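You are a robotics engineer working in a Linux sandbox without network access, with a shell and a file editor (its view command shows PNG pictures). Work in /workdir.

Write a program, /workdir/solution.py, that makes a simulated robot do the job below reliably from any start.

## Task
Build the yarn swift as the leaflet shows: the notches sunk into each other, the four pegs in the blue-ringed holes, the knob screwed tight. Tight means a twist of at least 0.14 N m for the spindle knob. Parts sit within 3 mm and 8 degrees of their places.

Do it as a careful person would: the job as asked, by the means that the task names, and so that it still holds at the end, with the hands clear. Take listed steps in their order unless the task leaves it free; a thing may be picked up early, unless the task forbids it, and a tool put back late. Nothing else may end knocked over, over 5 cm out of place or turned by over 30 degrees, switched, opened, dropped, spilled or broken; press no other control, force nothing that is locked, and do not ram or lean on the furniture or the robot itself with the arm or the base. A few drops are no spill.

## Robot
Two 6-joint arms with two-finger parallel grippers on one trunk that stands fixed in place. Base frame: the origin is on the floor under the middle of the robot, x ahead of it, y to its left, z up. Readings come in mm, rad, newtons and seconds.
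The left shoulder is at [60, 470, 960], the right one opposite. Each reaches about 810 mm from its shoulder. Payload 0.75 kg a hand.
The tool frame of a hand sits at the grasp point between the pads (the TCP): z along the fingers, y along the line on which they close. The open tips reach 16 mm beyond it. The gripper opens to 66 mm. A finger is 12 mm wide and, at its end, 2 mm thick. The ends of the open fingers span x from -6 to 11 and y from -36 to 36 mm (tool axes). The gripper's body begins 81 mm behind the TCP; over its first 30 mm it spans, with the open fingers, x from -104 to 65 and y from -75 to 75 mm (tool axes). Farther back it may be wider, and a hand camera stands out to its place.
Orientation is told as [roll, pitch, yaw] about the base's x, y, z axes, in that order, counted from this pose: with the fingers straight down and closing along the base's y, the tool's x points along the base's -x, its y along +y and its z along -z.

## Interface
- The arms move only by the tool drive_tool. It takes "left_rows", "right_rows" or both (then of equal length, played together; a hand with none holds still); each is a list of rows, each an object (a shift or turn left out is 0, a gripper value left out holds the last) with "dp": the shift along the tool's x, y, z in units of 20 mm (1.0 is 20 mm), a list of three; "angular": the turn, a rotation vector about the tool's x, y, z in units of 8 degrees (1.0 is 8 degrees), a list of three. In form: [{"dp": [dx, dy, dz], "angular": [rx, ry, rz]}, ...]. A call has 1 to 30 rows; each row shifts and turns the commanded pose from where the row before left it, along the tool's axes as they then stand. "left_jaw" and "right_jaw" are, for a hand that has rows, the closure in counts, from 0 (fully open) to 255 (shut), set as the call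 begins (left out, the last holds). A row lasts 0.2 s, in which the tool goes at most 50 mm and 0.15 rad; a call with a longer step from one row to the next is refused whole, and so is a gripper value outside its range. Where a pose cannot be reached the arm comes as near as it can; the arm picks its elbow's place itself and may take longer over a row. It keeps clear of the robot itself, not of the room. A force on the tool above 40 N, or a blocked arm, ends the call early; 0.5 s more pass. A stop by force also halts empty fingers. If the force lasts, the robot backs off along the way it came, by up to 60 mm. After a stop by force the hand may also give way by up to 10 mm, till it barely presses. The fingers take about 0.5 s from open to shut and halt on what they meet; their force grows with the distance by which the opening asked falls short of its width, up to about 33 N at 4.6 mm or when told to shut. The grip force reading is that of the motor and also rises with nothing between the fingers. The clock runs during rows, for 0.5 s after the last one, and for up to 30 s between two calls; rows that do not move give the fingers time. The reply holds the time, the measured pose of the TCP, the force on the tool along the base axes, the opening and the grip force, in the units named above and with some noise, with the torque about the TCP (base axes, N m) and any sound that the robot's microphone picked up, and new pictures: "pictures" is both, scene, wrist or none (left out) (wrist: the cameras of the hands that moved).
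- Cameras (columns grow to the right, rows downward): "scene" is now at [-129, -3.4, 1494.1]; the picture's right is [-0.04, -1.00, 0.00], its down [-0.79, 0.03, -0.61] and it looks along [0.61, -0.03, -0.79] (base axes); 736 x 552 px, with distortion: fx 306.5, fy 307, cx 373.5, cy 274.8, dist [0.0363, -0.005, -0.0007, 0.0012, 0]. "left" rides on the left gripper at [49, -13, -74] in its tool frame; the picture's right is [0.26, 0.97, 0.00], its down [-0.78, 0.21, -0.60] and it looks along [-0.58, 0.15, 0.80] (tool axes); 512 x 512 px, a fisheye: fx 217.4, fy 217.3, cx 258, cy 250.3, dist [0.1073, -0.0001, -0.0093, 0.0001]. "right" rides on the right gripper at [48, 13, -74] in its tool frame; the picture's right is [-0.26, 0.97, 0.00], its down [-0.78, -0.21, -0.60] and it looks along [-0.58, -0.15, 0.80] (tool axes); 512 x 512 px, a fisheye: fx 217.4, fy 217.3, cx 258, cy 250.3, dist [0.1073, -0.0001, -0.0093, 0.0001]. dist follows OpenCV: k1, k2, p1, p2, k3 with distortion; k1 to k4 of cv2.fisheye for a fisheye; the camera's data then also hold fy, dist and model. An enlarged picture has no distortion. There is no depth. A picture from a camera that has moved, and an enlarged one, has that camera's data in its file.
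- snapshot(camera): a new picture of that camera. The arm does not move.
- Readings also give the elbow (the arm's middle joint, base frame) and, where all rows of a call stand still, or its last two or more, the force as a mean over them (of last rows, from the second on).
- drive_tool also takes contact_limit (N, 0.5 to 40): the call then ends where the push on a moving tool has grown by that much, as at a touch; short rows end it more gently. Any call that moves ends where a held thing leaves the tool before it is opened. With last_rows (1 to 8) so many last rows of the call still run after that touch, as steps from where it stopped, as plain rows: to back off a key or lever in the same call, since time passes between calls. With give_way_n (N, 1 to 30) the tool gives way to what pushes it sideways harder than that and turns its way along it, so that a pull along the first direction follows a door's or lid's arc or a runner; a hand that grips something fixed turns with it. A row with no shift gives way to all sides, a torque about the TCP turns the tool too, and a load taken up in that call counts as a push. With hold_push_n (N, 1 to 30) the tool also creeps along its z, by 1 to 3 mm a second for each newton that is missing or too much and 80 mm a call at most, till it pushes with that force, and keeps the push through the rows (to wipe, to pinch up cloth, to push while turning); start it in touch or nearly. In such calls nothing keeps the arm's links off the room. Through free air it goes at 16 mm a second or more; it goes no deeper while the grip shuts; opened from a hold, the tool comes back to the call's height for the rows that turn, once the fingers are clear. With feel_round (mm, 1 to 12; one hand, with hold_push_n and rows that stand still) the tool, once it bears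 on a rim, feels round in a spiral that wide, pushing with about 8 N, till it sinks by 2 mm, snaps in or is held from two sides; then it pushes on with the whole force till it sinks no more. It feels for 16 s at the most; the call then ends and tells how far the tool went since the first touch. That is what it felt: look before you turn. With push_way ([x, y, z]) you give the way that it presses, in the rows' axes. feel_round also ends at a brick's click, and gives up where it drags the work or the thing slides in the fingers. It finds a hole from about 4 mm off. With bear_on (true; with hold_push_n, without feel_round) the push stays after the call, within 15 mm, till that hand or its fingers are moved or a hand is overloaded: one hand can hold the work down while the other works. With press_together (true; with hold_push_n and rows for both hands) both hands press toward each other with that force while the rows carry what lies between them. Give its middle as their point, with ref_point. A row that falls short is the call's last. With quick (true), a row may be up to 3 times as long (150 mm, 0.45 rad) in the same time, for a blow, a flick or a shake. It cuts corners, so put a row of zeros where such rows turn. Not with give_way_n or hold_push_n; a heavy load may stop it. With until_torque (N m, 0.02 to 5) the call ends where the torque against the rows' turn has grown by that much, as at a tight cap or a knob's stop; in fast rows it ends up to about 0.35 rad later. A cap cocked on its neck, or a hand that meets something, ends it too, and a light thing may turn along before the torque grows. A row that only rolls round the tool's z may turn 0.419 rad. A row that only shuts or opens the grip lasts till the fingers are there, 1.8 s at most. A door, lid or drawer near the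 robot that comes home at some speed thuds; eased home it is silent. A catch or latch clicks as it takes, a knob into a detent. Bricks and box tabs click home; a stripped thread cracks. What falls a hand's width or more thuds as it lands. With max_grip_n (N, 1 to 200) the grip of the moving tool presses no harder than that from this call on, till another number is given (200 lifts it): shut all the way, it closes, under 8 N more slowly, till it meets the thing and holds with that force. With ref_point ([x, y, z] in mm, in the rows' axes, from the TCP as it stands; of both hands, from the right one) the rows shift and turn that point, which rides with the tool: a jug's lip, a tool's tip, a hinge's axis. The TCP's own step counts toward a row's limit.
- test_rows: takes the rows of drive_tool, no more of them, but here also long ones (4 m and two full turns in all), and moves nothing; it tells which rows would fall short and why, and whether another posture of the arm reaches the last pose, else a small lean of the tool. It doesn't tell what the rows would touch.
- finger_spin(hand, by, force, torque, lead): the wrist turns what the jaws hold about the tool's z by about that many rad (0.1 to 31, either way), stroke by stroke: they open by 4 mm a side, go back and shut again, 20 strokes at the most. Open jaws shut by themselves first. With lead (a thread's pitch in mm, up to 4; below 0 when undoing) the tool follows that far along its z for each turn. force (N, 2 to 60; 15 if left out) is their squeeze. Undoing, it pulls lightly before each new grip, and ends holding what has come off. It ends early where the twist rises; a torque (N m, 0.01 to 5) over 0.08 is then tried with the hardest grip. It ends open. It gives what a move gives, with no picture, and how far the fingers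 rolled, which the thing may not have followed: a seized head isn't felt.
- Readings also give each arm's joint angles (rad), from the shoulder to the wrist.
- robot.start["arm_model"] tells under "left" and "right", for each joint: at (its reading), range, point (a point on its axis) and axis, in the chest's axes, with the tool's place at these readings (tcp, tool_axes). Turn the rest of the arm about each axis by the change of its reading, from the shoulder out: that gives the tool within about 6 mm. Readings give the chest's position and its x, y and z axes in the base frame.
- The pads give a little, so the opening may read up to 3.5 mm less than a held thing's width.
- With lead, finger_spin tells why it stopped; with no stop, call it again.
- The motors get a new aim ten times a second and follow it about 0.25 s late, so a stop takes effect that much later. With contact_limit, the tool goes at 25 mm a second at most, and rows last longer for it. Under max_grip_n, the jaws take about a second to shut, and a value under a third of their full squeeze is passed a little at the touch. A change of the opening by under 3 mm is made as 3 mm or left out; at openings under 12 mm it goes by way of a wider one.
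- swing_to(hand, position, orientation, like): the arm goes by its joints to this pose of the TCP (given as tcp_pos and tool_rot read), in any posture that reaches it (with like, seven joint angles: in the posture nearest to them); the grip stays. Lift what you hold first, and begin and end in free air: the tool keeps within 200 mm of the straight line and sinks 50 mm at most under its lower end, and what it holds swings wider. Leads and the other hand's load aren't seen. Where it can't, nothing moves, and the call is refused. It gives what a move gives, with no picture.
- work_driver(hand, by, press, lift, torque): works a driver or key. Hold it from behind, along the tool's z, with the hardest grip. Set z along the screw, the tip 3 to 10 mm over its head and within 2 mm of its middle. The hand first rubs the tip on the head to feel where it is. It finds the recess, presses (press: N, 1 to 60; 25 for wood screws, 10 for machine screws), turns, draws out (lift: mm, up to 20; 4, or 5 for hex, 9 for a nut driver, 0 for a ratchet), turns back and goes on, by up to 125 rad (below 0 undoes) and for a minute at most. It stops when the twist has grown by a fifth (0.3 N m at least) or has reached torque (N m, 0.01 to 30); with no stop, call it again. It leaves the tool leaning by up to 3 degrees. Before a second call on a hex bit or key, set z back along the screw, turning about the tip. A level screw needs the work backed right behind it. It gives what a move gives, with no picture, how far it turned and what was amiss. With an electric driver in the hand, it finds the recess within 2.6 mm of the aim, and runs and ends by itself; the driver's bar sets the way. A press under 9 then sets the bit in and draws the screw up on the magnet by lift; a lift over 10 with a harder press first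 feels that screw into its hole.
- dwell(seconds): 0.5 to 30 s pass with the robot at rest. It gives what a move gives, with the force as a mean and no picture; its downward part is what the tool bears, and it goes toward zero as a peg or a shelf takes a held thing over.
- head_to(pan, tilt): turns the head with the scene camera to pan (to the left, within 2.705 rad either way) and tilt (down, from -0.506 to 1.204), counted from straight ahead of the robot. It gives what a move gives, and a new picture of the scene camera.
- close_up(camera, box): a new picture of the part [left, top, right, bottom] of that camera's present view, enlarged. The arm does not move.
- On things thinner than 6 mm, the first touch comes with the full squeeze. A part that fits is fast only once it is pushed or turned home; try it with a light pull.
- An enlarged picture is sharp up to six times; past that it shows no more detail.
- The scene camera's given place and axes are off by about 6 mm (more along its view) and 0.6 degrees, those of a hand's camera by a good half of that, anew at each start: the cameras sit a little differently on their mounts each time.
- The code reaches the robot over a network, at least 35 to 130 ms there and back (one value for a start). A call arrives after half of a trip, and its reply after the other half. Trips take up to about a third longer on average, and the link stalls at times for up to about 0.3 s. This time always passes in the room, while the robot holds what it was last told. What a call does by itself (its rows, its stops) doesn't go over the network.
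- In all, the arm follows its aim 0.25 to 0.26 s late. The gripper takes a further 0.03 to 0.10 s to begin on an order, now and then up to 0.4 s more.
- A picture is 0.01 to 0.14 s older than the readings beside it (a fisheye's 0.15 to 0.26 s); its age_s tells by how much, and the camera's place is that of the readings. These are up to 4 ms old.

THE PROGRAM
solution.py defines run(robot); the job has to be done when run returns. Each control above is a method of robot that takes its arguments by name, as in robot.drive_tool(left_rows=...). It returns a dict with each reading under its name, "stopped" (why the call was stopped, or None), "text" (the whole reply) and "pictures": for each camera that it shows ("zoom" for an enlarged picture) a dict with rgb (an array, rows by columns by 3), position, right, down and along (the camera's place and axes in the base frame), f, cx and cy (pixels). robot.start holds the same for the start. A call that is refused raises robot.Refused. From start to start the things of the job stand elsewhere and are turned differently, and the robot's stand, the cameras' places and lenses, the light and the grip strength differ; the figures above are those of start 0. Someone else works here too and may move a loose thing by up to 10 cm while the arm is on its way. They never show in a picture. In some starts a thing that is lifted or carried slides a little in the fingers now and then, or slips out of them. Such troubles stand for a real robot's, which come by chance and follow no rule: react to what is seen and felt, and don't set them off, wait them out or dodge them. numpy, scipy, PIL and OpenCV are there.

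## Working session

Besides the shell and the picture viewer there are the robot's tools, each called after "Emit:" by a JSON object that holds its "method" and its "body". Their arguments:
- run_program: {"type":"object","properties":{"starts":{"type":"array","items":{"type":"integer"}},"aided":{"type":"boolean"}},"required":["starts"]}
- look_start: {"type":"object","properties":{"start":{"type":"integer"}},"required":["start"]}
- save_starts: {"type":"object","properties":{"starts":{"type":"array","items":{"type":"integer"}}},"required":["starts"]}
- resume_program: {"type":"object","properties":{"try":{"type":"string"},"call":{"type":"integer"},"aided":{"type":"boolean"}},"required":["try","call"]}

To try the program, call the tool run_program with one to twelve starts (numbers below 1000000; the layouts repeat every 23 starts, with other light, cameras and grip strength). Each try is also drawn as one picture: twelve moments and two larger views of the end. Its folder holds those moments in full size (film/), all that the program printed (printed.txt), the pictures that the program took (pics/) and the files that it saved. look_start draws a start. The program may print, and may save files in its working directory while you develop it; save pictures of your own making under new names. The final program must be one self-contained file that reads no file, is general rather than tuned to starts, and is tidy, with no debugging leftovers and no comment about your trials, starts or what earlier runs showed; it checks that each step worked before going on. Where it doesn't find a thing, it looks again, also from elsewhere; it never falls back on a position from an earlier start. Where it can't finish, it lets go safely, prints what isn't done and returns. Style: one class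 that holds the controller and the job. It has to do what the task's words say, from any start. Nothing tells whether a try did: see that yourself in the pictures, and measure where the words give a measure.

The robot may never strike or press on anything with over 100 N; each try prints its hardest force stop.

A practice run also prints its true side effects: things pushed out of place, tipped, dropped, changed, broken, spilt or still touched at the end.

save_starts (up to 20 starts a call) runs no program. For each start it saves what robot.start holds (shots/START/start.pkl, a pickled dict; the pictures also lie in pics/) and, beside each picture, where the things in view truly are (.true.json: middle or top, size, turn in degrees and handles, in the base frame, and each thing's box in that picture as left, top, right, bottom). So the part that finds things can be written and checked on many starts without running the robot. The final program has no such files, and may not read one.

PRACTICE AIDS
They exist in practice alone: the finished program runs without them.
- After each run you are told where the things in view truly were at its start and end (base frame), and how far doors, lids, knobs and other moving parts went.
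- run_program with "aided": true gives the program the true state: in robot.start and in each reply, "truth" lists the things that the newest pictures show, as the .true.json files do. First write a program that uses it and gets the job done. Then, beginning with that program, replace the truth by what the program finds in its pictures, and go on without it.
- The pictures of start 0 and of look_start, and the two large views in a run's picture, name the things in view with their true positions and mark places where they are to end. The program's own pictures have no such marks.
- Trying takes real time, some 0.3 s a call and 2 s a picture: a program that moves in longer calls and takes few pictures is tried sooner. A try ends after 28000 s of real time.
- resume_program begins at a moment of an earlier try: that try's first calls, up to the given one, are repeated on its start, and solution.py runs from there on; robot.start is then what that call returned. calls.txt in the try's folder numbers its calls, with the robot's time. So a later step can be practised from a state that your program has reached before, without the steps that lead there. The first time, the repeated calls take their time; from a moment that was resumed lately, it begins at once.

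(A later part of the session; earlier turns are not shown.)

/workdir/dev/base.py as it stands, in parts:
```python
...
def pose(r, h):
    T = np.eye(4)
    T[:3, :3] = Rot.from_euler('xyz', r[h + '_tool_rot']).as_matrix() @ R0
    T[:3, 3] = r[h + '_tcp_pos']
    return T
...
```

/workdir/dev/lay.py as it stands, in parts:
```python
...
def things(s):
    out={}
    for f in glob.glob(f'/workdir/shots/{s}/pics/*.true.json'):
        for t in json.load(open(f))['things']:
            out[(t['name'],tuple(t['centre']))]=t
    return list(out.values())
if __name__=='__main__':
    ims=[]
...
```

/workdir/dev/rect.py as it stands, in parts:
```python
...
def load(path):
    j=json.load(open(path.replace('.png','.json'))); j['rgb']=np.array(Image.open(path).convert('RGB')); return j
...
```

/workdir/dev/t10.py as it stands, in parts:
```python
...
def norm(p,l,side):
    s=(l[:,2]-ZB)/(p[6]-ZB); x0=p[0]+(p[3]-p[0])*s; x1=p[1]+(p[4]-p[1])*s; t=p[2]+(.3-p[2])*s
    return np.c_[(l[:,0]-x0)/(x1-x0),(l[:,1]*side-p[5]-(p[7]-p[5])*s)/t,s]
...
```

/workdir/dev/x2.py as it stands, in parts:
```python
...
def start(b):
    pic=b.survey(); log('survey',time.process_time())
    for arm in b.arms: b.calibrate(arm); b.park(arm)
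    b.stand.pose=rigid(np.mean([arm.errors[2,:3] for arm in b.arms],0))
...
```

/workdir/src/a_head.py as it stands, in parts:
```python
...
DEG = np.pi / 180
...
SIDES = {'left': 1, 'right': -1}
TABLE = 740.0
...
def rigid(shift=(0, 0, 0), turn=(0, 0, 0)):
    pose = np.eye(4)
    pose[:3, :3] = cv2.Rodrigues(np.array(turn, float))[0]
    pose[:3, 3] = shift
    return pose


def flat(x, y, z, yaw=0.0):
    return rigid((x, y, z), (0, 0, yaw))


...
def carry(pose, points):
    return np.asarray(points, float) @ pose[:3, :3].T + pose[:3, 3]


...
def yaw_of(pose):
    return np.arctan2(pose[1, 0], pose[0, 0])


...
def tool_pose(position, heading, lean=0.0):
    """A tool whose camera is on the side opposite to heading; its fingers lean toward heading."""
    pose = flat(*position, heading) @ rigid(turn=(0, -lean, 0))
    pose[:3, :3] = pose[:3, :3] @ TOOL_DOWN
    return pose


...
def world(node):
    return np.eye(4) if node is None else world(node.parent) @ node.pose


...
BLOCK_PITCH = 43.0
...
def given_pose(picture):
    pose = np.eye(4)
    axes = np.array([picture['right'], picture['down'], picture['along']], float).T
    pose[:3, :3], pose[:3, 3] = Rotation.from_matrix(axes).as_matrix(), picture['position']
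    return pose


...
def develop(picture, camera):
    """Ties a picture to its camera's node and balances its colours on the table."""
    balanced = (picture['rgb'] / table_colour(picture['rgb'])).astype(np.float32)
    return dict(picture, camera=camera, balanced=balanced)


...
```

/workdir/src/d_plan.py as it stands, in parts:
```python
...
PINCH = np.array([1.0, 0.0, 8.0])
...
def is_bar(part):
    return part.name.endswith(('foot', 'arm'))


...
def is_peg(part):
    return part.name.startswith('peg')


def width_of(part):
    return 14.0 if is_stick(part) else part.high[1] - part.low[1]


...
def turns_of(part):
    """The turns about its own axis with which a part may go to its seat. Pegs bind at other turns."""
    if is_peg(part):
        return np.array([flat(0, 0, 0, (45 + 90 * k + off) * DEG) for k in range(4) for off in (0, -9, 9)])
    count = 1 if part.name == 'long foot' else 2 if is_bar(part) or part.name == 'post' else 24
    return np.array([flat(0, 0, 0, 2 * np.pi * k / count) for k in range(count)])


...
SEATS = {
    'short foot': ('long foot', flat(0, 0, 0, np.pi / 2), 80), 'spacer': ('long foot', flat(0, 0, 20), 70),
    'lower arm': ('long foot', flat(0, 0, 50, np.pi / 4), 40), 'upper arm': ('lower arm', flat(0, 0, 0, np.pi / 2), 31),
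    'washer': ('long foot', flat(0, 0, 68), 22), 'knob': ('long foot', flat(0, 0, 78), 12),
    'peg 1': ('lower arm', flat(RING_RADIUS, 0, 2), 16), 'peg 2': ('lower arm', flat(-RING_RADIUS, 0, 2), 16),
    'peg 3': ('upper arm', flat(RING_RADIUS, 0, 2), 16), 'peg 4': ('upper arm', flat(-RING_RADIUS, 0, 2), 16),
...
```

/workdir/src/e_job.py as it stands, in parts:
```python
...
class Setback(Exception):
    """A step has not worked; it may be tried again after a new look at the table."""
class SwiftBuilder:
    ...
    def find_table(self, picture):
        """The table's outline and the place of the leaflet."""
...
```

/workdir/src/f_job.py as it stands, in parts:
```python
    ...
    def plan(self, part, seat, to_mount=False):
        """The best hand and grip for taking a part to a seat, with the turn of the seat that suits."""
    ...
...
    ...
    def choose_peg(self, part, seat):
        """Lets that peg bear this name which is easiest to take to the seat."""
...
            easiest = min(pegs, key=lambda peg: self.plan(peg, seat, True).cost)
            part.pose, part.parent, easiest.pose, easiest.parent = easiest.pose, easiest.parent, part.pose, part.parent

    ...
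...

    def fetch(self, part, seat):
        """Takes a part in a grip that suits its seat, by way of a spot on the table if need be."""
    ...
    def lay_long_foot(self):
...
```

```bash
        for x, y, heading, lean in VIEWPOINTS:
            self.travel(arm, tool_pose((x, sign * y, 940), sign * heading * DEG, lean * DEG), FULL_GAP)
            picture, before = self.snapshot(arm), arm.camera.pose
            if np.trace(mount) > 9:
                search(picture, arm.fingers, arm.camera,
                       [moved(arm.mount, shift) for shift in itertools.product(np.arange(-12, 13, 1.5), repeat=3)])
            tally, covariance = fit([picture], arm.fingers, [(arm.camera, mount)], (5, 3, 2), [before])
            if tally['finger'][1] > 0.6 * tally['finger'][0]:
                mount = covariance
            else:
                arm.camera.pose = before
            self.look(arm, picture=picture)
            self.seek(picture)

    def sits(self, picture, part):
        """Whether a part is seen on its seat; if so the model puts it right there, else where it is seen."""
        seat = part.pose
        share, count = self.locate(picture, part)
        off = inverse(seat) @ part.pose
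        if count < 15 or share > 0.45 and off[2, 3] < 2.8 and tilt_of(off) < 6 * DEG:
            part.pose = flat(*seat[:3, 3], yaw_of(part.pose if part.name == 'lower arm' and count >= 15 else seat))
            return True
        if share <= 0.45:
            part.pose = seat
        return False
E
cat > src/f_job.py <<'E'

    # ------------------------------------------------------------ planning

    def effort(self, arm, poses, part, gap):
        """How awkward and how cramped each tool pose is while the hand takes or leaves this part."""
        _, first, copies = np.unique(poses.round(3).reshape(-1, 16) + 0.0, return_index=True, return_inverse=True, axis=0)
        poses = poses[first]
        cost = strain(arm, poses)
        rows = np.flatnonzero(np.isfinite(cost))
        if len(rows):
            bodies = self.things(part, arm.hand) + [self.stand, self.leaflet]
            hand = arm_balls(arm, poses[rows])
            distance = np.minimum(room(hand, bodies), (hand[..., 2] - hand[..., 3]).min(1) - TABLE)
            cost[rows] += crowding(distance - 3, 20)
            cost[rows] += crowding(room(spread_balls(poses[rows], finger_balls(gap)), bodies, 10) + 1.5, 10)
        return cost[copies.ravel()]

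    def plan(self, part, seat, to_mount=False):
        """The best hand and grip for taking a part to a seat, with the turn of the seat that suits."""
        best, turns, holder = SimpleNamespace(cost=np.inf), turns_of(part), self.holder(part)
        for arm in [holder] if holder else self.arms:
            grips, cost = inverse(part.pose)[None], np.zeros(1)
            if not holder:
                grips, cost = grips_of(part, to_mount)
                poses = world(part) @ grips
                cost = cost + self.effort(arm, poses, part, width_of(part) + 9)
                cost += crowding(room(arm_balls(arm, poses), [part]), 10)
                grips, cost = grips[np.isfinite(cost)], cost[np.isfinite(cost)]
            if not len(grips):
                continue
            poses = moved((seat @ turns @ grips[:, None]).reshape(-1, 4, 4), to_mount * drop_of(part) * UP)
            total = cost[:, None] + self.effort(arm, poses, part, width_of(part) + 6).reshape(len(grips), -1)
            g, t = np.unravel_index(total.argmin(), total.shape)
            if total[g, t] < best.cost:
                best = SimpleNamespace(cost=total[g, t], arm=arm, grip=grips[g], turn=turns[t])
        return best

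    def best_turn(self, arm, seat, turns):
        """Which of these turns of the held part suits the arm best at this seat."""
        part = arm.held
        poses = moved(seat @ turns @ inverse(part.pose), (drop_of(part) + 3) * UP)
        cost = np.minimum(self.effort(arm, poses, part, arm.gap + 6), 50) + np.minimum(strain(arm, poses), 500)
        if part.name == 'knob':
            cost = np.abs(solve(arm, poses)[:, 5] + STROKE / 2)
        return turns[cost.argmin()]

    def loose_parts(self):
        return self.things(self.foot, self.block, *(arm.hand for arm in self.arms))

    def choose_site(self):
        """Where the long foot should lie: on the table, in reach of both hands, with little to clear away."""
        sites = flats(np.arange(320, 480, 12), np.arange(-130, 131, 20), np.arange(24) * 15 * DEG)
        sites = np.concatenate([[self.foot.pose], sites])
        cost = np.r_[0, np.full(len(sites) - 1, 2.0)]
        far = np.array([np.linalg.norm(sites[:, :2, 3] - arm.shoulder[:2] - arm.errors[2, :2], axis=1)
                        for arm in self.arms])
        cost += np.minimum((np.maximum(far - 535, 0) / 36) ** 2, 8).sum(0) + 20 * (far.min(0) > 580)
        feet, crown = spread_balls(sites, FEET), spread_balls(sites, CROWN)
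        cost += 1.5 * (~self.on_table(feet, 18)).sum(1) + 20 * (~self.on_table(feet, -15)).any(1)
        cost += crowding(room(crown, [self.stand], 60) - 12, 40)
        fixed = [part for part in self.things() if carries(self.block, part)] + [self.leaflet]
        cost += crowding(room(feet, fixed, 60) - 12, 40) + crowding(room(crown, fixed, 100) - 25, 70)
        hole = sites[:, :2, 3] + POST_RADIUS * sites[:, :2, 0]
        nearest = min(self.arms, key=lambda arm: np.linalg.norm(self.block.pose[:2, 3] - arm.shoulder[:2]))
        cost += (np.maximum(np.linalg.norm(hole - nearest.shoulder[:2], axis=1) - 560, 0) / 50) ** 2
        cost += (np.maximum(290 - hole[:, 0], 0) / 30) ** 2
        for part in self.loose_parts():
            cost += in_the_way(part, sites) * (3.0 if is_bar(part) else 2.0)
        options = []
        for k in np.argsort(cost)[:400]:
            if options and cost[k] > min(options)[0]:
                break
            aside = {part.name for part in self.loose_parts() if in_the_way(part, sites[[k]])[0]}
            self.missing |= aside
            options.append((cost[k] + (k and min(self.plan(self.foot, sites[k]).cost / 2, 6)), k))
            self.missing -= aside
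        return sites[min(options)[1]]

    def choose_spot(self, part):
        """A plan to a free spot on the table, clear of the site, from which a part can go on to its seat."""
        spots = flats(np.arange(270, 600, 22), np.arange(-594, 600, 22), np.arange(12) * 15 * DEG if is_bar(part) else [0])
        if part is self.foot:
            spots = np.concatenate([spots, spots @ flat(0, 0, 0, np.pi)])
        balls = spread_balls(spots, part_balls(part))
        keep = self.on_table(balls, 25).all(1) & (balls[..., 0].min(1) > 250)
        spots, balls = spots[keep], balls[keep]
        cost = crowding(room(balls, self.things(part) + [self.leaflet], 60) - 20, 35)
        if part is not self.foot:
            swift = frame('swift', [rod('unknown', 125 if part.name in ('short foot', 'spacer') else 165, 0, 20),
                                    box('unknown', 0, 200, -18, 18, 0, 20)])
            swift.pose = self.site
            cost += crowding(room(balls, [swift], 60) - 15, 30)
        cost += np.linalg.norm(spots[:, :2, 3] - world(part)[:2, 3], axis=1) / 400
        far = [np.linalg.norm(spots[:, :2, 3] - arm.shoulder[:2], axis=1) for arm in self.arms]
        best = SimpleNamespace(cost=np.inf)
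        for reach in (np.min(far, 0), np.max(far, 0) - 60):
            ranking = cost + (np.maximum(reach - 520, 0) / 45) ** 2
            for _ in range(7):
                k = ranking.argmin()
                if not np.isfinite(ranking[k]):
                    break
                alike = np.linalg.norm(spots[:, :2, 3] - spots[k, :2, 3], axis=1) < 70
                ranking[alike & (np.abs(spots[:, :2, 0] @ spots[k, :2, 0]) > 0.9)] = np.inf
                option = self.plan(part, spots[k])
                if option.cost + cost[k] < best.cost:
                    option.cost += cost[k] + min(self.onward_cost(part, spots[k]), 12)
                    if option.cost < best.cost:
                        best, best.spot = option, spots[k] @ option.turn
        return best

    def onward_cost(self, part, spot):
        """How hard it would be to take a part from this spot to its place in the swift."""
        stand_in = SimpleNamespace(**dict(vars(part), pose=spot, parent=None))
        self.parts[part.name] = stand_in
        cost = self.plan(stand_in, self.site @ place_of(part.name), part is not self.foot).cost
        self.parts[part.name] = part
        return cost

    def choose_peg(self, part, seat):
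        """Lets that peg bear this name which is easiest to take to the seat."""
        pegs = [peg for peg in self.things() if is_peg(peg) and peg.name not in self.done]
        if part.parent is self.block and part.name not in self.missing:
            easiest = min(pegs, key=lambda peg: self.plan(peg, seat, True).cost)
            part.pose, part.parent, easiest.pose, easiest.parent = easiest.pose, easiest.parent, part.pose, part.parent

    # ------------------------------------------------------------ handling

    def grasp(self, part, plan):
        """Shuts the fingers on a part, by the plan's grip."""
        if not np.isfinite(plan.cost):
            raise Setback(f'no hand can take the {part.name} to its place')
        arm, grip, width = plan.arm, plan.grip, width_of(part)
        self.park(self.other(arm))
        pose, others = world(part) @ grip, self.things(part) + [self.stand, self.leaflet]
        gap = max(width + np.array([9, 13, 18, 24]), key=lambda gap: min(
            room(spread_balls(pose[None], finger_balls(gap)), others)[0], (gap - width) / 2))
        balls = spread_balls(world(part)[None], part_balls(part))[0]
        top = world(part)[2, 3] + 20 if is_bar(part) else (balls[:, 2] + balls[:, 3]).max()
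        rise = top - carry(pose, (2.5, 0, 16))[2]
        self.travel(arm, moved(pose, (rise + 25) * UP), gap)
        for height in (rise + 6, 0):
            self.look_at(arm, part)
            goal = moved(world(part) @ grip, height * UP)
            self.move(arm, goal, step=8)
            self.settle(arm, goal)
        self.set_gap(arm, 0)
        if not width - 5 < arm.gap < width + 2:
            raise Setback(f'the fingers missed the {part.name}')

    def take(self, part, plan):
        """Takes a part by the plan's grip, lifts it and sees how it lies in the fingers."""
        if self.holder(part):
            return
        self.grasp(part, plan)
        arm = plan.arm
        arm.source = (part.parent, part.pose)
        attach(part, arm.hand)
        part.pose[1, 3] -= carry(part.pose, carry(plan.grip, PINCH))[1]
        arm.held, arm.hold = part, part.pose
        if is_peg(part) and arm.source[0] is not None and arm.source[0] is not self.block:
            self.twist(arm)
        self.rise(arm, 30 if is_stick(part) else 20, step=8)
        self.look(arm)

    def release(self, arm, parent):
        part, arm.held = arm.held, None
        self.set_gap(arm, width_of(part) + 12)
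        attach(part, parent)

    def set_down(self, arm, spot):
        part = arm.held
        self.travel(arm, moved(spot, 22 * UP) @ inverse(part.pose))
        self.look(arm)
        self.move(arm, moved(spot, 6 * UP) @ inverse(part.pose), step=8)
        self.move(arm, moved(spot, -1.5 * UP) @ inverse(part.pose), step=4, free=False)
        self.release(arm, None)
        part.pose = moved(spot, (part.pose - spot)[:3, 3] * (1, 1, 0))
        self.rise(arm, 45)
        self.look_at(arm, part)

    def set_aside(self, part):
        plan = self.choose_spot(part)
        self.take(part, plan)
        self.set_down(plan.arm, plan.spot)

    def clear_site(self, margin=0.0, but=None):
        for part in self.loose_parts():
            if part is not but and not is_stick(part) and in_the_way(part, self.site[None], margin)[0]:
                self.set_aside(part)

    def fetch(self, part, seat):
        """Takes a part in a grip that suits its seat, by way of a spot on the table if need be."""
        for _ in range(3):
            plan, holder = self.plan(part, seat, True), self.holder(part)
            if holder and np.isfinite(plan.cost) and not (part.name == 'knob' and off_axis(part)):
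                return holder
            if holder and is_stick(part):
                self.put_back(holder)
            elif holder:
                self.set_aside(part)
            elif not is_stick(part) and (tilt_of(world(part)) > 1 or 9 < plan.cost > self.choose_spot(part).cost):
                self.set_aside(part)
            else:
                self.take(part, plan)
        if not self.holder(part):
            raise Setback(f'no hand has got a good grip on the {part.name}')
        return self.holder(part)

    def put_back(self, arm):
        parent, pose = arm.source
        if parent is None:
            self.set_down(arm, pose)
        else:
            self.lower(arm, parent, pose, SEATS[arm.held.name][2])
            self.release(arm, parent)
            self.rise(arm, 45)

    def twist(self, arm):
        """Turns a peg that binds in its hole by an eighth of a turn."""
        part, place = arm.held, world(arm.held)
        turn = self.best_turn(arm, place, np.array([flat(0, 0, 0, sign * np.pi / 4) for sign in (1, -1)]))
        arm.hold = part.pose = part.pose @ inverse(turn)
        self.move(arm, place @ inverse(part.pose), free=False)

    def lower(self, arm, parent, seat, entry):
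        """Lowers the held part over the spindle or into its hole, backing off and aiming anew where it catches."""
        part, end, offset = arm.held, drop_of(arm.held), np.eye(4)

        def goal(height):
            return world(parent) @ moved(seat @ offset, height * UP) @ inverse(part.pose)

        def now():
            return inverse(world(parent) @ seat) @ world(part)

        def sinks():
            height = now()[2, 3]
            while height > end + 3:
                start, target = height, max(height - (9 if height > entry - 16 else 14), end - 2)
                self.move(arm, goal(target), step=4, free=False)
                height = now()[2, 3]
                if height > start - 0.35 * (start - target) and height > end + 3:
                    return False
            return True

        self.travel(arm, goal(entry + 20))
        level = entry
        for attempt, (x, y, yaw) in enumerate(PROBES):
            self.look_at(arm, parent if is_peg(part) else lineage(parent)[-1])
            if level < entry - 15:
                offset = flat(*now()[:2, 3], 0, yaw * DEG)
            else:
                offset = flat(x, y, 0) if level > entry - 5 else flat(x / 2, y / 2, 0)
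            self.move(arm, goal(level + 4), step=5)
            if not attempt:
                self.look(arm)
            self.settle(arm, goal(level + 4), carry(part.pose, (0, 0, 0)), 0.9)
            if sinks():
                return
            if is_peg(part) and now()[2, 3] < entry - 8:
                self.twist(arm)
                if sinks():
                    return
            level = entry if is_stick(part) else now()[2, 3]
            self.rise(arm, level + 6 - now()[2, 3], step=5, free=False)
        raise Setback(f'the {part.name} does not go down')

    def press_home(self, arm, part):
        """Presses a notched bar down with the fingertips on both sides of the spindle; tells how high it stays."""
        top = world(part)[2, 3] + part.top

        def above():
            return carry(arm.hand.pose, [(-2.3, 0, 16.2), (8.1, 0, 16.2)])[:, 2].min() - top

        self.rise(arm, 8 + drop_of(part) - above())
        self.set_gap(arm, 19)
        place = moved(arm.hand.pose, -above() * UP)
        for _ in range(4):
            height = above()
            self.move(arm, moved(place, max(height - 16, -7) * UP), step=5, free=False)
            if above() < 2 or above() > height - 2:
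                break
        return above()

    def roll(self, arm, angle, pace, **options):
        """Turns the wrist alone to this angle. Tells whether it was stopped."""
        rolls = np.linspace(arm.command[5], angle, int(abs(angle - arm.command[5]) / pace) + 2)[1:]
        return self.lead(arm, [np.r_[arm.command[:5], roll] for roll in rolls], **options)

    def stroke(self, arm, hub, angle, pace, press, torque):
        """Rolls the wrist while pressing down as if the hand had to go press mm below the hub.

        Tells whether the twist has grown to the given torque."""
        low, high = (command_for(arm, readings_for(arm, moved(hub, -depth * UP)), 0)[:5] for depth in (press, 0))
        self.lead(arm, [np.r_[low, arm.command[5]]])
        if self.roll(arm, angle, pace, until_torque=torque):
            return True
        self.lead(arm, [np.r_[high, arm.command[5]]])
        return False

    def screw_tight(self, arm, knob):
        """Turns the gripped knob down till it is tight. The hand's push keeps the swift from turning along."""
        start = hub = arm.hand.pose
        snug = False
        for _ in range(24):
            if arm.joints[5] > STROKE / 2 - 0.3:
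                self.set_gap(arm, width_of(knob) + 12)
                self.roll(arm, -STROKE / 2, 0.38)
                self.look_at(arm, self.foot)
                hub = moved(start, carry(world(knob), (0, 0, 14 + PINCH[2])) - start[:3, 3])
                self.settle(arm, hub, np.zeros(3), 1.5)
                self.set_gap(arm, 0)
                if arm.gap < 25:
                    self.missing.add(knob.name)
                    raise Setback('the fingers missed the knob')
            before = arm.joints[5]
            if not snug:
                snug = self.stroke(arm, hub, STROKE / 2, 0.25, 17, SNUG)
            elif self.stroke(arm, hub, before + 0.7, 0.04, 24, TIGHT):
                return
            else:
                snug = False
            knob.pose = flat(0, 0, max(knob.pose[2, 3] - (arm.joints[5] - before) / (2 * np.pi), 78))
        raise Setback('the knob does not get tight')

    # ------------------------------------------------------------ the steps

    def get_ready(self):
        for arm in self.arms:
            self.anchor(arm)
        self.survey()
        for arm in self.arms:
            self.look_around(arm)
        self.stand.pose = rigid(np.mean([arm.errors[2, :3] for arm in self.arms], 0))

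    def lay_long_foot(self):
        """Lays the long foot where both hands can work on it."""
        for arm in self.arms:
            if arm.held and arm.held is not self.foot:
                self.set_aside(arm.held)
        if not self.holder(self.foot):
            self.site = self.choose_site()
            self.clear_site()
        if np.abs((self.site - world(self.foot))[:3] / (0.05, 0.05, 0.05, 8)).max() > 1:
            if self.plan(self.foot, self.site).cost > 12:
                self.set_aside(self.foot)
            plan = self.plan(self.foot, self.site)
            self.take(self.foot, plan)
            self.set_down(plan.arm, self.site)

    def mount(self, part):
        """Brings a part to its seat and sees that it sits there."""
        parent, seat, entry = SEATS[part.name]
        parent, self.site = self.parts[parent], self.foot.pose
        if is_bar(part) and not self.holder(part):
            self.clear_site(-10, part)
        if is_peg(part):
            self.choose_peg(part, world(parent) @ seat)
        if part.name == 'knob' and part.parent is parent:
            plan = self.plan(part, world(part))
            self.grasp(part, plan)
            arm = plan.arm
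        else:
            arm = self.fetch(part, world(parent) @ seat)
            seat = seat @ self.best_turn(arm, world(parent) @ seat, turns_of(part))
            self.lower(arm, parent, seat, entry)
        if part.name == 'knob':
            if arm.held:
                arm.held, part.parent, part.pose = None, parent, moved(seat, drop_of(part) * UP)
            self.screw_tight(arm, part)
            self.set_gap(arm, width_of(part) + 12)
        else:
            self.release(arm, parent)
        part.pose = seat
        if part.name in ('short foot', 'upper arm'):
            self.press_home(arm, part)
        self.rise(arm, 45)
        picture = self.snapshot(arm)
        self.look(arm, self.foot, picture)
        if not self.sits(picture, part):
            raise Setback(f'the {part.name} does not sit in its place')

    def check(self):
        """With the hands clear, sees that the pegs and the post still stand in their holes."""
        picture = self.survey()
        for part in filter(is_stick, self.parts.values()):
            if part.name in self.missing or not carries(self.foot, part) or not self.sits(picture, part):
                self.done.discard(part.name)
                raise Setback(f'the {part.name} has left its place')

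    def recover(self):
        """Gets the hands clear after a setback and brings the model up to date."""
        for arm in self.arms:
            if arm.shut and not arm.held:
                self.set_gap(arm, arm.gap + 12)
            if arm.hand.pose[2, 3] < 880:
                self.rise(arm, min(900 - arm.hand.pose[2, 3], 110), free=False)
        self.survey()
        for arm in self.arms:
            if self.missing and not any(arm.held for arm in self.arms):
                self.look_around(arm)
        self.done -= {part.name for part in self.parts.values() if is_stick(part) and not carries(self.foot, part)}

    def next_step(self):
        return next((step for step in STEPS if step not in self.done), None)

    def do(self, step):
        needed = [name for name in (step, 'long foot') if name in self.missing]
        if step == 'overview':
            self.get_ready()
        elif needed:
            raise Setback(f'the {needed[0]} is not to be seen')
        elif step == 'long foot':
            self.lay_long_foot()
        elif step == 'final check':
            self.check()
        else:
            self.mount(self.parts[step])

    def build(self):
        """Takes the steps in their order, each of them again after a setback."""
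        setbacks, upset = dict.fromkeys(STEPS, 0), False
        while self.next_step() and setbacks[self.next_step()] < PATIENCE:
            step = self.next_step()
            try:
                if upset:
                    self.recover()
                else:
                    self.do(step)
                    self.done.add(step)
                upset = False
            except (Setback, self.robot.Refused) as setback:
                print(f'{step}: {setback}')
                setbacks[step], upset = setbacks[step] + 1, True
        self.leave()

    def leave(self):
        """Lets go of everything, takes the hands away and tells what is not done."""
        for arm in self.arms:
            try:
                if arm.held:
                    self.put_back(arm)
                elif arm.shut:
                    self.set_gap(arm, arm.gap + 12)
                self.park(arm)
            except (Setback, self.robot.Refused) as setback:
                print(f'The {arm.side} hand is not clear: {setback}')
        undone = [step for step in STEPS if step not in self.done]
        print('Not done: ' + ', '.join(undone) if undone else 'The swift is built.')


def run(robot):
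    SwiftBuilder(robot).build()
E
python - <<'E'
def sub(path, old, new):
    s=open(path).read(); assert s.count(old)==1,(path,old,s.count(old)); open(path,'w').write(s.replace(old,new))
D='/workdir/src/d_plan.py'
s=open(D).read()
s+='''STEPS = ['overview', 'long foot', *SEATS, 'final check']
SEEK_ORDER = ['block', 'long foot', 'upper arm', 'lower arm', 'short foot', 'spacer', 'washer', 'knob', 'post',
              'peg 1', 'peg 2', 'peg 3', 'peg 4']


def place_of(name):
    """A part's place in the finished swift, in the long foot's axes."""
    return place_of(SEATS[name][0]) @ SEATS[name][1] if name in SEATS else np.eye(4)


def drop_of(part):
    """How high above its seat the fingers leave a part: a bar may cross under them, a thread hold it up."""
    return {'short foot': 14.0, 'upper arm': 12.0, 'knob': 7.0}.get(part.name, 0.0)


def off_axis(knob):
    """Whether the held knob is too far off the wrist's axis to be screwed on."""
    return np.hypot(*carry(knob.pose, (0, 0, 6))[:2]) > 3 or tilt_of(TOOL_DOWN @ knob.pose[:3, :3]) > 6 * DEG


def in_the_way(part, sites, margin=0.0):
    """For each place of the long foot, whether this part would hinder the work there."""
    clear = room(spread_balls(sites, FEET[:14] if part.name == 'short foot' else FEET), [part])
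    if part.name in ('upper arm', 'washer', 'knob'):
        clear = np.minimum(clear, room(spread_balls(sites, SHADE), [part], 60) - (0 if is_bar(part) else 28))
    return clear < margin + (14 if is_bar(part) else 24)
'''
open(D,'w').write(s)
sub('/workdir/src/b_arm.py','''FLANGE = ''','''JOINT_PACE = np.array([0.05, 0.06, 0.09, 0.1, 0.1, 0.1])
FLANGE = ''')
E
cat > dev/exp.py <<'E'


import pickle, time, os, traceback
from PIL import Image
np.set_printoptions(precision=2, suppress=True, linewidth=220)
def overlay(pic,bodies,s=1.5,reach=2):
    e=expected_edges(pic,bodies,narrow=8); off,cl=measure_edges(pic,e,reach)
    im=cv2.resize(pic['rgb'],None,fx=s,fy=s,interpolation=cv2.INTER_CUBIC).copy()
    for p,o,c in zip(e.pixels,off,cl):
        col=(0,255,255) if c>0.2 and abs(o)<1.3 else ((255,0,255) if c>0.2 else (255,0,0))
        cv2.circle(im,tuple(int(round(v)) for v in (p+0.5)*s-0.5),1,col,-1)
    return im
def F(v,n=1): return '['+' '.join(f'{x:.{n}f}' for x in v)+']'
def six(T): return F(twist_of(T)*[1,1,1,57.3,57.3,57.3])
class Spy:
    def __init__(s,robot): s.r=robot; s.n=0; s.start=robot.start; s.Refused=robot.Refused; s.truth=None; s.last=robot.start
    def __getattr__(s,name):
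        def call(**k):
            s.n+=1; r=getattr(s.r,name)(**k)
            if r.get('truth'): s.truth=r['truth']
            if 'left_tcp_pos' in r: s.last=r
            if r.get('stopped') or 'sound' in r.get('text','').lower() or 'heard' in r.get('text','').lower(): log('  !',name,[l[:90] for l in r['text'].split('\n') if not l.startswith(('left_','right_','chest','head','t:','left j','right j'))],'M',r.get('right_moment'),r.get('left_moment'))
            return r
        return call
OUT=None; SPY=None; PICS=True
def log(*a): print(f'[{SPY.n}]',*a,file=OUT,flush=True)
class Dev(SwiftBuilder):
    def look(s,arm,loose=None,picture=None):
        picture=picture or s.snapshot(arm); before=arm.hand.pose; P={p.name:p.pose for p in s.things()}
        r=super().look(arm,loose,picture)
        names=[p.name for p in (loose,arm.held) if p and p.name in P]
        if s.parts['lower arm'].parent is s.foot and 'lower arm' in P: names.append('lower arm')
        log('look',arm.side,'hand',six(inverse(before)@arm.hand.pose),*[f'| {n} {r[n]:.2f} {six(inverse(P[n])@s.parts[n].pose)}' for n in dict.fromkeys(names)],'' if names else {n:round(float(v),2) for n,v in r.items() if v>0})
        if PICS: Image.fromarray(overlay(picture,s.scenery())).save(f'o{SPY.n:03d}.jpg',quality=85)
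        return r
    def locate(s,picture,part):
        p=part.pose; r=super().locate(picture,part)
        if r[0]>0.45 or part.parent is not None: log('  locate',part.name,part.parent and part.parent.name,F(r,2),six(inverse(p)@part.pose),'at',F(world(part)[:3,3],0))
        return r
    def survey(s):
        pic=super().survey(); log('SURVEY missing',s.missing,'cpu',round(time.process_time()))
        if PICS: Image.fromarray(overlay(pic,s.scenery(),1)).save(f's{SPY.n:03d}.jpg',quality=85)
        return pic
    def state(s,arm,tag,goal=None):
        r=SPY.last; h=arm.side
        log(tag,'' if goal is None else F(np.r_[arm.hand.pose[:3,3]-goal[:3,3],turn_of(arm.hand.pose@inverse(goal))*57.3]),'F',F(r[h+'_wrist_force'],0),'gap',arm.gap,*(['h',F((inverse(s.goal())@world(arm.held))[:3,3])] if arm.held and getattr(s,'goal',None) else []))
    def move(s,arm,goal,**k):
        r=super().move(arm,goal,**k); s.state(arm,'  move',goal); return r
    def lower(s,arm,parent,seat,entry):
        s.goal=lambda:world(parent)@seat; n=SPY.n
        try: super().lower(arm,parent,seat,entry)
        finally: s.goal=None; log('LOWERED',SPY.n-n,'calls')
    def travel(s,arm,goal,gap=None):
        super().travel(arm,goal,gap); s.state(arm,'travel',goal)
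    def set_gap(s,arm,gap):
        r=super().set_gap(arm,gap); s.state(arm,'  gap'); return r
    def grasp(s,part,plan):
        if plan.cost<1e9: log('TAKE',part.name,plan.arm.side,'cost',round(plan.cost,1),'at',F(carry(plan.grip,PINCH),0),'z',F(plan.grip[:3,2],2),'cpu',round(time.process_time()))
        super().grasp(part,plan)
    def stroke(s,arm,*a,**k):
        r=super().stroke(arm,*a,**k); log('  stroke',a[1:],'q6',round(arm.joints[5],2),'tcp',F((inverse(world(s.foot))@arm.hand.pose)[:3,3]),'M',SPY.last[arm.side+'_moment'][2],'F',SPY.last[arm.side+'_wrist_force'][2]); return r
    def press_home(s,*a):
        r=super().press_home(*a); log('PRESSED',round(r,1)); return r
    def twist(s,arm): log('TWIST'); super().twist(arm)
    def follow_slide(s,arm,*a):
        h=arm.hold; super().follow_slide(arm,*a)
        if arm.hold is not h: log('SLIDE',arm.held.name,six(rigid(-PINCH)@arm.hold@inverse(h)@rigid(PINCH)))
    def release(s,arm,parent):
        part=arm.held
        if parent: log('RELEASE',part.name,six(inverse(world(parent)@SEATS[part.name][1])@world(part)))
        super().release(arm,parent)
    def choose_site(s):
        t=time.process_time(); r=super().choose_site(); log('SITE',six(r),'from',six(s.foot.pose),round(time.process_time()-t,1)); return r
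    def choose_spot(s,part,*a):
        t=time.process_time(); r=super().choose_spot(part,*a); log('SPOT',part.name,round(r.cost,1),six(r.spot) if r.cost<1e9 else '',round(time.process_time()-t,1)); return r
    def do(s,step):
        keep(s,f'c{SPY.n}'); log('STEP',step,'t',SPY.last['t'])
        try: super().do(step)
        except Exception as e: log('SETBACK',repr(e)); raise
    def recover(s):
        keep(s,f'c{SPY.n}'); log('RECOVER')
        try: super().recover()
        except Exception as e: log('SETBACK',repr(e)); raise
    def leave(s):
        super().leave(); log('END',[k for k in STEPS if k not in s.done],'t',SPY.last['t'],'cpu',round(time.process_time()),'arms',round(yaw_of(s.parts['lower arm'].pose)/DEG,1))
    def zoom(s,point,size=60):
        w=s.robot.snapshot(camera='scene')['pictures']['scene']; u,v=project(w,carry(inverse(s.head.pose),[point]))[0][0]
        z=s.robot.close_up(camera='scene',box=[u-size,v-size*.75,u+size,v+size*.75])['pictures']['zoom']
        Image.fromarray(z['rgb']).save(f'z{SPY.n:03d}.jpg',quality=92)
def begin(robot):
    global OUT,SPY
    OUT=open('out.txt','w'); SPY=Spy(robot); return Dev(SPY)
def keep(b,name):
    if PICS: pickle.dump({k:v for k,v in b.__dict__.items() if k not in('robot','goal')},open(name+'.pkl','wb'))
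def resume(robot,folder,n):
    global OUT,SPY
    OUT=open('out.txt','w'); SPY=Spy(robot); SPY.n=n; b=Dev.__new__(Dev); b.__dict__.update(pickle.load(open(f'/workdir/runs/{folder}/c{n}.pkl','rb'))); b.robot=SPY
    for name,new in kit().items():
        old=b.parts[name]; old.__dict__.update({k:v for k,v in new.__dict__.items() if k not in('pose','parent')})
    return b
def truth(b,arm,tag,*names):
    r=b.robot.snapshot(camera=arm.side if arm else 'scene')
    log('TRUTH',tag,*[f"| {t['name'][:10]} {F(t['centre'],0)} y{t['yaw']:.0f} t{t['tilt']}" for t in r.get('truth') or [] if any(n in t['name'] for n in names)])
def run(robot):
    begin(robot).build()
E
dev/mk.sh dev/exp.py && python -m pyflakes solution.py 2>/dev/null | head; python - <<'E'
import pickle
d=pickle.load(open('/workdir/runs/011_start23/log.pkl','rb'))
print(type(d), list(d.keys()) if isinstance(d,dict) else [type(x) for x in d][:10])
E
cat dev/exp_survey.py dev/base.py | head -90
```

```text
<class 'dict'> ['log', 'truth', 'start']
import pickle
def run(robot):
    S=robot.start; log=[]
    strip=lambda r:{k:v for k,v in r.items() if k not in ('pictures','text')}
    arms={h:make_arm(S,h) for h in SIDES}
    def go(arm,T,**k):
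        q=solve(arm,T); n=int(abs(q-arm.command).max()/0.05)+1
        rows=rows_through([chain(arm,x)[0] for x in np.linspace(arm.command,q,n+1)])+[{}]*2
        for i in range(0,len(rows),30): r=robot.drive_tool(**{arm.side+'_rows':rows[i:i+30]},**k)
        arm.command=q; return r
    for h,s in SIDES.items():
        for jaw in (0,110,200):
            r=go(arms[h],tool_pose((450,s*400,960),0),**{h+'_jaw':jaw})
            log.append(dict(cam=h,tag='finger',r=strip(r),pic=robot.snapshot(camera=h)['pictures'][h]))
        r=go(arms[h],tool_pose((200,s*620,1000),0),**{h+'_jaw':0})
    r=robot.head_to(pan=0,tilt=0.9); wide=r['pictures']['scene']; truth=r.get('truth')
    log.append(dict(cam='scene',tag='wide',pic=wide))
    back=inverse(given_pose(wide))
    for y0,y1 in ((-760,-230),(-270,270),(230,760)):
        px=project(wide,carry(back,[(x,y,z) for x,z in ((210,740),(760,800)) for y in (y0,y1)]))[0]
        box=np.clip(np.r_[px.min(0),px.max(0)],0,[736,552]*2).round().tolist()
        log.append(dict(cam='scene',tag='tile',box=box,pic=robot.close_up(camera='scene',box=box)['pictures']['zoom']))
    pickle.dump(dict(log=log,truth=truth,start=S),open('log.pkl','wb'))
import numpy as np, pickle, time
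from scipy.spatial.transform import Rotation as Rot
np.set_printoptions(precision=2, suppress=True, linewidth=200)
R0 = np.diag([-1.0, 1.0, -1.0])
def pose(r, h):
    T = np.eye(4)
    T[:3, :3] = Rot.from_euler('xyz', r[h + '_tool_rot']).as_matrix() @ R0
    T[:3, 3] = r[h + '_tcp_pos']
    return T
def make(p, yaw=0, lean=0):
    T = np.eye(4)
    T[:3, :3] = Rot.from_euler('z', yaw, degrees=True).as_matrix() @ Rot.from_euler('y', -lean, degrees=True).as_matrix() @ R0
    T[:3, 3] = p
    return T
def rows_between(A, B, step=30, ang=0.12, nmin=1):
    d = B[:3, 3] - A[:3, 3]
    w = Rot.from_matrix(A[:3, :3].T @ B[:3, :3]).as_rotvec()
    n = max(nmin, int(np.ceil(max(np.linalg.norm(d) / step, np.linalg.norm(w) / ang))))
    rows = []
    for i in range(n):
        R = A[:3, :3] @ Rot.from_rotvec(w * i / n).as_matrix()
        rows.append({'dp': (R.T @ d / n / 20).tolist(), 'angular': (np.degrees(w / n) / 8).tolist()})
    return rows
def err(A, B):
    return np.r_[A[:3, 3] - B[:3, 3], np.degrees(Rot.from_matrix(A[:3, :3] @ B[:3, :3].T).as_rotvec())]
J = [0, 1, 3, 4, 5, 6]
class Arm:
    def __init__(s, start, h):
        m = start['arm_model'][h]
        s.at = np.array(m['at'])[J]; s.pt = np.array(m['point'])[J] + start['chest position']
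        s.ax = np.array(m['axis'])[J]; s.ax /= np.linalg.norm(s.ax, axis=1)[:, None]
        s.T0 = np.eye(4); s.T0[:3, :3] = Rot.from_matrix(np.array(m['tool_axes']).T).as_matrix(); s.T0[:3, 3] = np.array(m['tcp']) + start['chest position']
    def fk(s, q, jac=False):
        T = np.eye(4); A = []; P = []
        Rs = Rot.from_rotvec(s.ax * (q - s.at)[:, None]).as_matrix()
        for R, a, p in zip(Rs, s.ax, s.pt):
            A.append(T[:3, :3] @ a); P.append(T[:3, :3] @ p + T[:3, 3])
            M = np.eye(4); M[:3, :3] = R; M[:3, 3] = p - R @ p
            T = T @ M
        T = T @ s.T0
        if jac:
            A = np.array(A); return T, np.vstack([np.cross(A, T[:3, 3] - np.array(P)).T, A.T])
        return T
    def ik(s, G, q):
        q = np.array(q, float)
        for i in range(50):
            T, Jm = s.fk(q, True); e = err(G, T); e[3:] = np.radians(e[3:])
            d = np.linalg.solve(Jm, e); q += d * min(1, 0.3 / (abs(d).max() + 1e-12))
            if abs(d).max() < 1e-7: break
        return q
def joints(r, h): return np.array(r[h + '_joint angles'])[J]
def strip(r): return {k: v for k, v in r.items() if k not in ('pictures', 'text')}
```

```bash
cd /workdir && cat > dev/dry.py <<'E'
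import sys,pickle,time,numpy as np
sys.path.insert(0,'/workdir/dev'); from lay import things
exec(''.join(open(f).read() for f in sorted(__import__('glob').glob('/workdir/src/[a-z]_*.py'))))
class R:
    class Refused(Exception): pass
N={'long':'long foot','shor':'short foot','tall':'spacer','lowe':'lower arm','uppe':'upper arm','nylo':'washer','spin':'knob'}
class Dry(SwiftBuilder):
    def park(s,arm): arm.hand.pose=tool_pose((230, SIDES[arm.side] * 660, 1000), SIDES[arm.side] * 45 * DEG)
    def grasp(s,part,plan):
        if not np.isfinite(plan.cost): raise Setback('no hand '+part.name)
        plan.arm.hand.pose=world(part)@plan.grip; plan.arm.gap=width_of(part)
        z=plan.grip[:3,2]
        s.out.append(f"{part.name.replace(' ','')[:5]}:{plan.arm.side[0]}{plan.cost:.0f}"+(f"@{carry(plan.grip,PINCH)[0]-34*(part is s.foot):.0f}" if is_bar(part) and abs(carry(plan.grip,PINCH)[0]-34*(part is s.foot))>1 else ''))
    def rise(s,*a,**k): pass
    def look(s,*a,**k): pass
    def set_gap(s,*a): pass
    def set_down(s,arm,spot):
        p=arm.held; arm.held=None; p.parent=None; p.pose=spot; s.park(arm); s.out[-1]+='>'
    def mount(s,part):
        parent, seat, entry = SEATS[part.name]; parent=s.parts[parent]; s.site=s.foot.pose
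        if is_bar(part): s.clear_site(-10,part)
        if is_peg(part): s.choose_peg(part,world(parent)@seat)
        arm=s.fetch(part,world(parent)@seat); seat=seat@s.best_turn(arm,world(parent)@seat,turns_of(part))
        arm.held=None; part.parent=parent; part.pose=seat; s.park(arm)
def build(n):
    r=R(); r.start=pickle.load(open(f'/workdir/shots/{n}/start.pkl','rb')); b=Dry(r); b.out=[]
    pic=r.start['pictures']['scene']; b.head.pose=given_pose(pic); b.find_table(develop(pic,b.head))
    sticks=[]
    for t in things(n):
        k=t['name'][:4]; x,y,z=t['centre']; a=t['yaw']*DEG
        if k in N: b.parts[N[k]].pose=flat(x,y,TABLE,a)@rigid((-40*(k=='long'),0,0))
        elif k in('skei','yarn'): sticks.append((k,x,y))
        elif 'leaf' in t['name']: pass
        elif t['size'][0]<250 : b.block.pose=flat(x,y,TABLE,a); blk=1
    if len({(k,round(x/9),round(y/9)) for k,x,y in sticks})>=5 or b.block.pose[2,3]==0:
        P=np.array([s[1:] for s in sticks]); c=P.mean(0); d=np.linalg.svd(P-c)[2][0]; b.block.pose=flat(*c,TABLE,np.arctan2(d[1],d[0]))
    holes=[flat(k*BLOCK_PITCH,0,8) for k in range(-2,3)]
    post=[s for s in sticks if s[0]=='yarn']
    red=np.argmin([np.linalg.norm((b.block.pose@h)[:2,3]-post[0][1:]) for h in holes]) if post else 0
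    for st,h in zip(filter(is_stick,b.parts.values()),[holes.pop(red)]+holes): st.parent,st.pose=b.block,h
    b.missing={k for k,p in b.parts.items() if p.parent is None and p.pose[2,3]==0}
    for arm in b.arms: b.park(arm)
    return b
if __name__=='__main__':
  for n in [int(a) for a in sys.argv[1:]] or range(23):
    b=build(n); t=time.process_time()
    try:
        b.lay_long_foot(); b.out.insert(0,f"({b.site[0,3]:.0f},{b.site[1,3]:.0f},{yaw_of(b.site)/DEG:.0f})")
        for name in SEATS: b.mount(b.parts[name])
    except Setback as e: b.out.append('FAIL '+str(e))
    print(n,b.missing or '',' '.join(b.out),f'{time.process_time()-t:.0f}s',flush=True)
E
python - <<'E'
import sys; sys.path.insert(0,'/workdir/dev')
from lay import things
print([(t['name'],t['size']) for t in things(6)])
E
(python dev/dry.py 0 1 2 3 4 5 6 7 8 9 10 11 > /tmp/a.txt 2>&1 & python dev/dry.py 12 13 14 15 16 17 18 19 20 21 22 > /tmp/b.txt 2>&1; wait); cat /tmp/a.txt /tmp/b.txt
```

```text
[('long swift foot', [320.0, 36.0, 90.0]), ('short swift foot', [240.0, 36.0, 20.0]), ('tall spacer', [34.0, 34.0, 30.0]), ('lower swift arm', [320.0, 30.0, 18.0]), ('upper swift arm', [320.0, 30.0, 18.0]), ('nylon washer', [32.0, 32.0, 10.0]), ('skein peg', [17.0, 17.0, 109.0]), ('skein peg', [17.0, 17.0, 109.0]), ('skein peg', [17.0, 17.0, 109.0]), ('skein peg', [17.0, 17.0, 109.0]), ('yarn guide post', [19.0, 14.0, 124.0]), ('spindle knob', [32.0, 32.0, 22.0]), ('peg block', [210.0, 60.0, 24.0]), ('swift leaflet', [420.0, 193.0, 265.0])]
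0  (404,-30,-45) washe:l1> longf:l10@75> longf:r0> short:l12> short:l12> short:l12> FAIL no hand has got a good grip on the short foot 16s
Traceback (most recent call last):
  File "/workdir/dev/dry.py", line 49, in <module>
    for name in SEATS: b.mount(b.parts[name])
                       ~~~~~~~^^^^^^^^^^^^^^^
  File "/workdir/dev/dry.py", line 23, in mount
    arm=s.fetch(part,world(parent)@seat); seat=seat@s.best_turn(arm,world(parent)@seat,turns_of(part))
  File "<string>", line 1452, in fetch
  File "<string>", line 1409, in take
  File "<string>", line 1471, in twist
  File "<string>", line 958, in move
  File "<string>", line 951, in drive
  File "<string>", line 925, in lead
AttributeError: 'R' object has no attribute 'drive_tool'
Traceback (most recent call last):
  File "/workdir/dev/dry.py", line 49, in <module>
    for name in SEATS: b.mount(b.parts[name])
                       ~~~~~~~^^^^^^^^^^^^^^^
  File "/workdir/dev/dry.py", line 23, in mount
    arm=s.fetch(part,world(parent)@seat); seat=seat@s.best_turn(arm,world(parent)@seat,turns_of(part))
  File "<string>", line 1452, in fetch
  File "<string>", line 1409, in take
  File "<string>", line 1471, in twist
  File "<string>", line 958, in move
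  File "<string>", line 951, in drive
  File "<string>", line 925, in lead
AttributeError: 'R' object has no attribute 'drive_tool'
```

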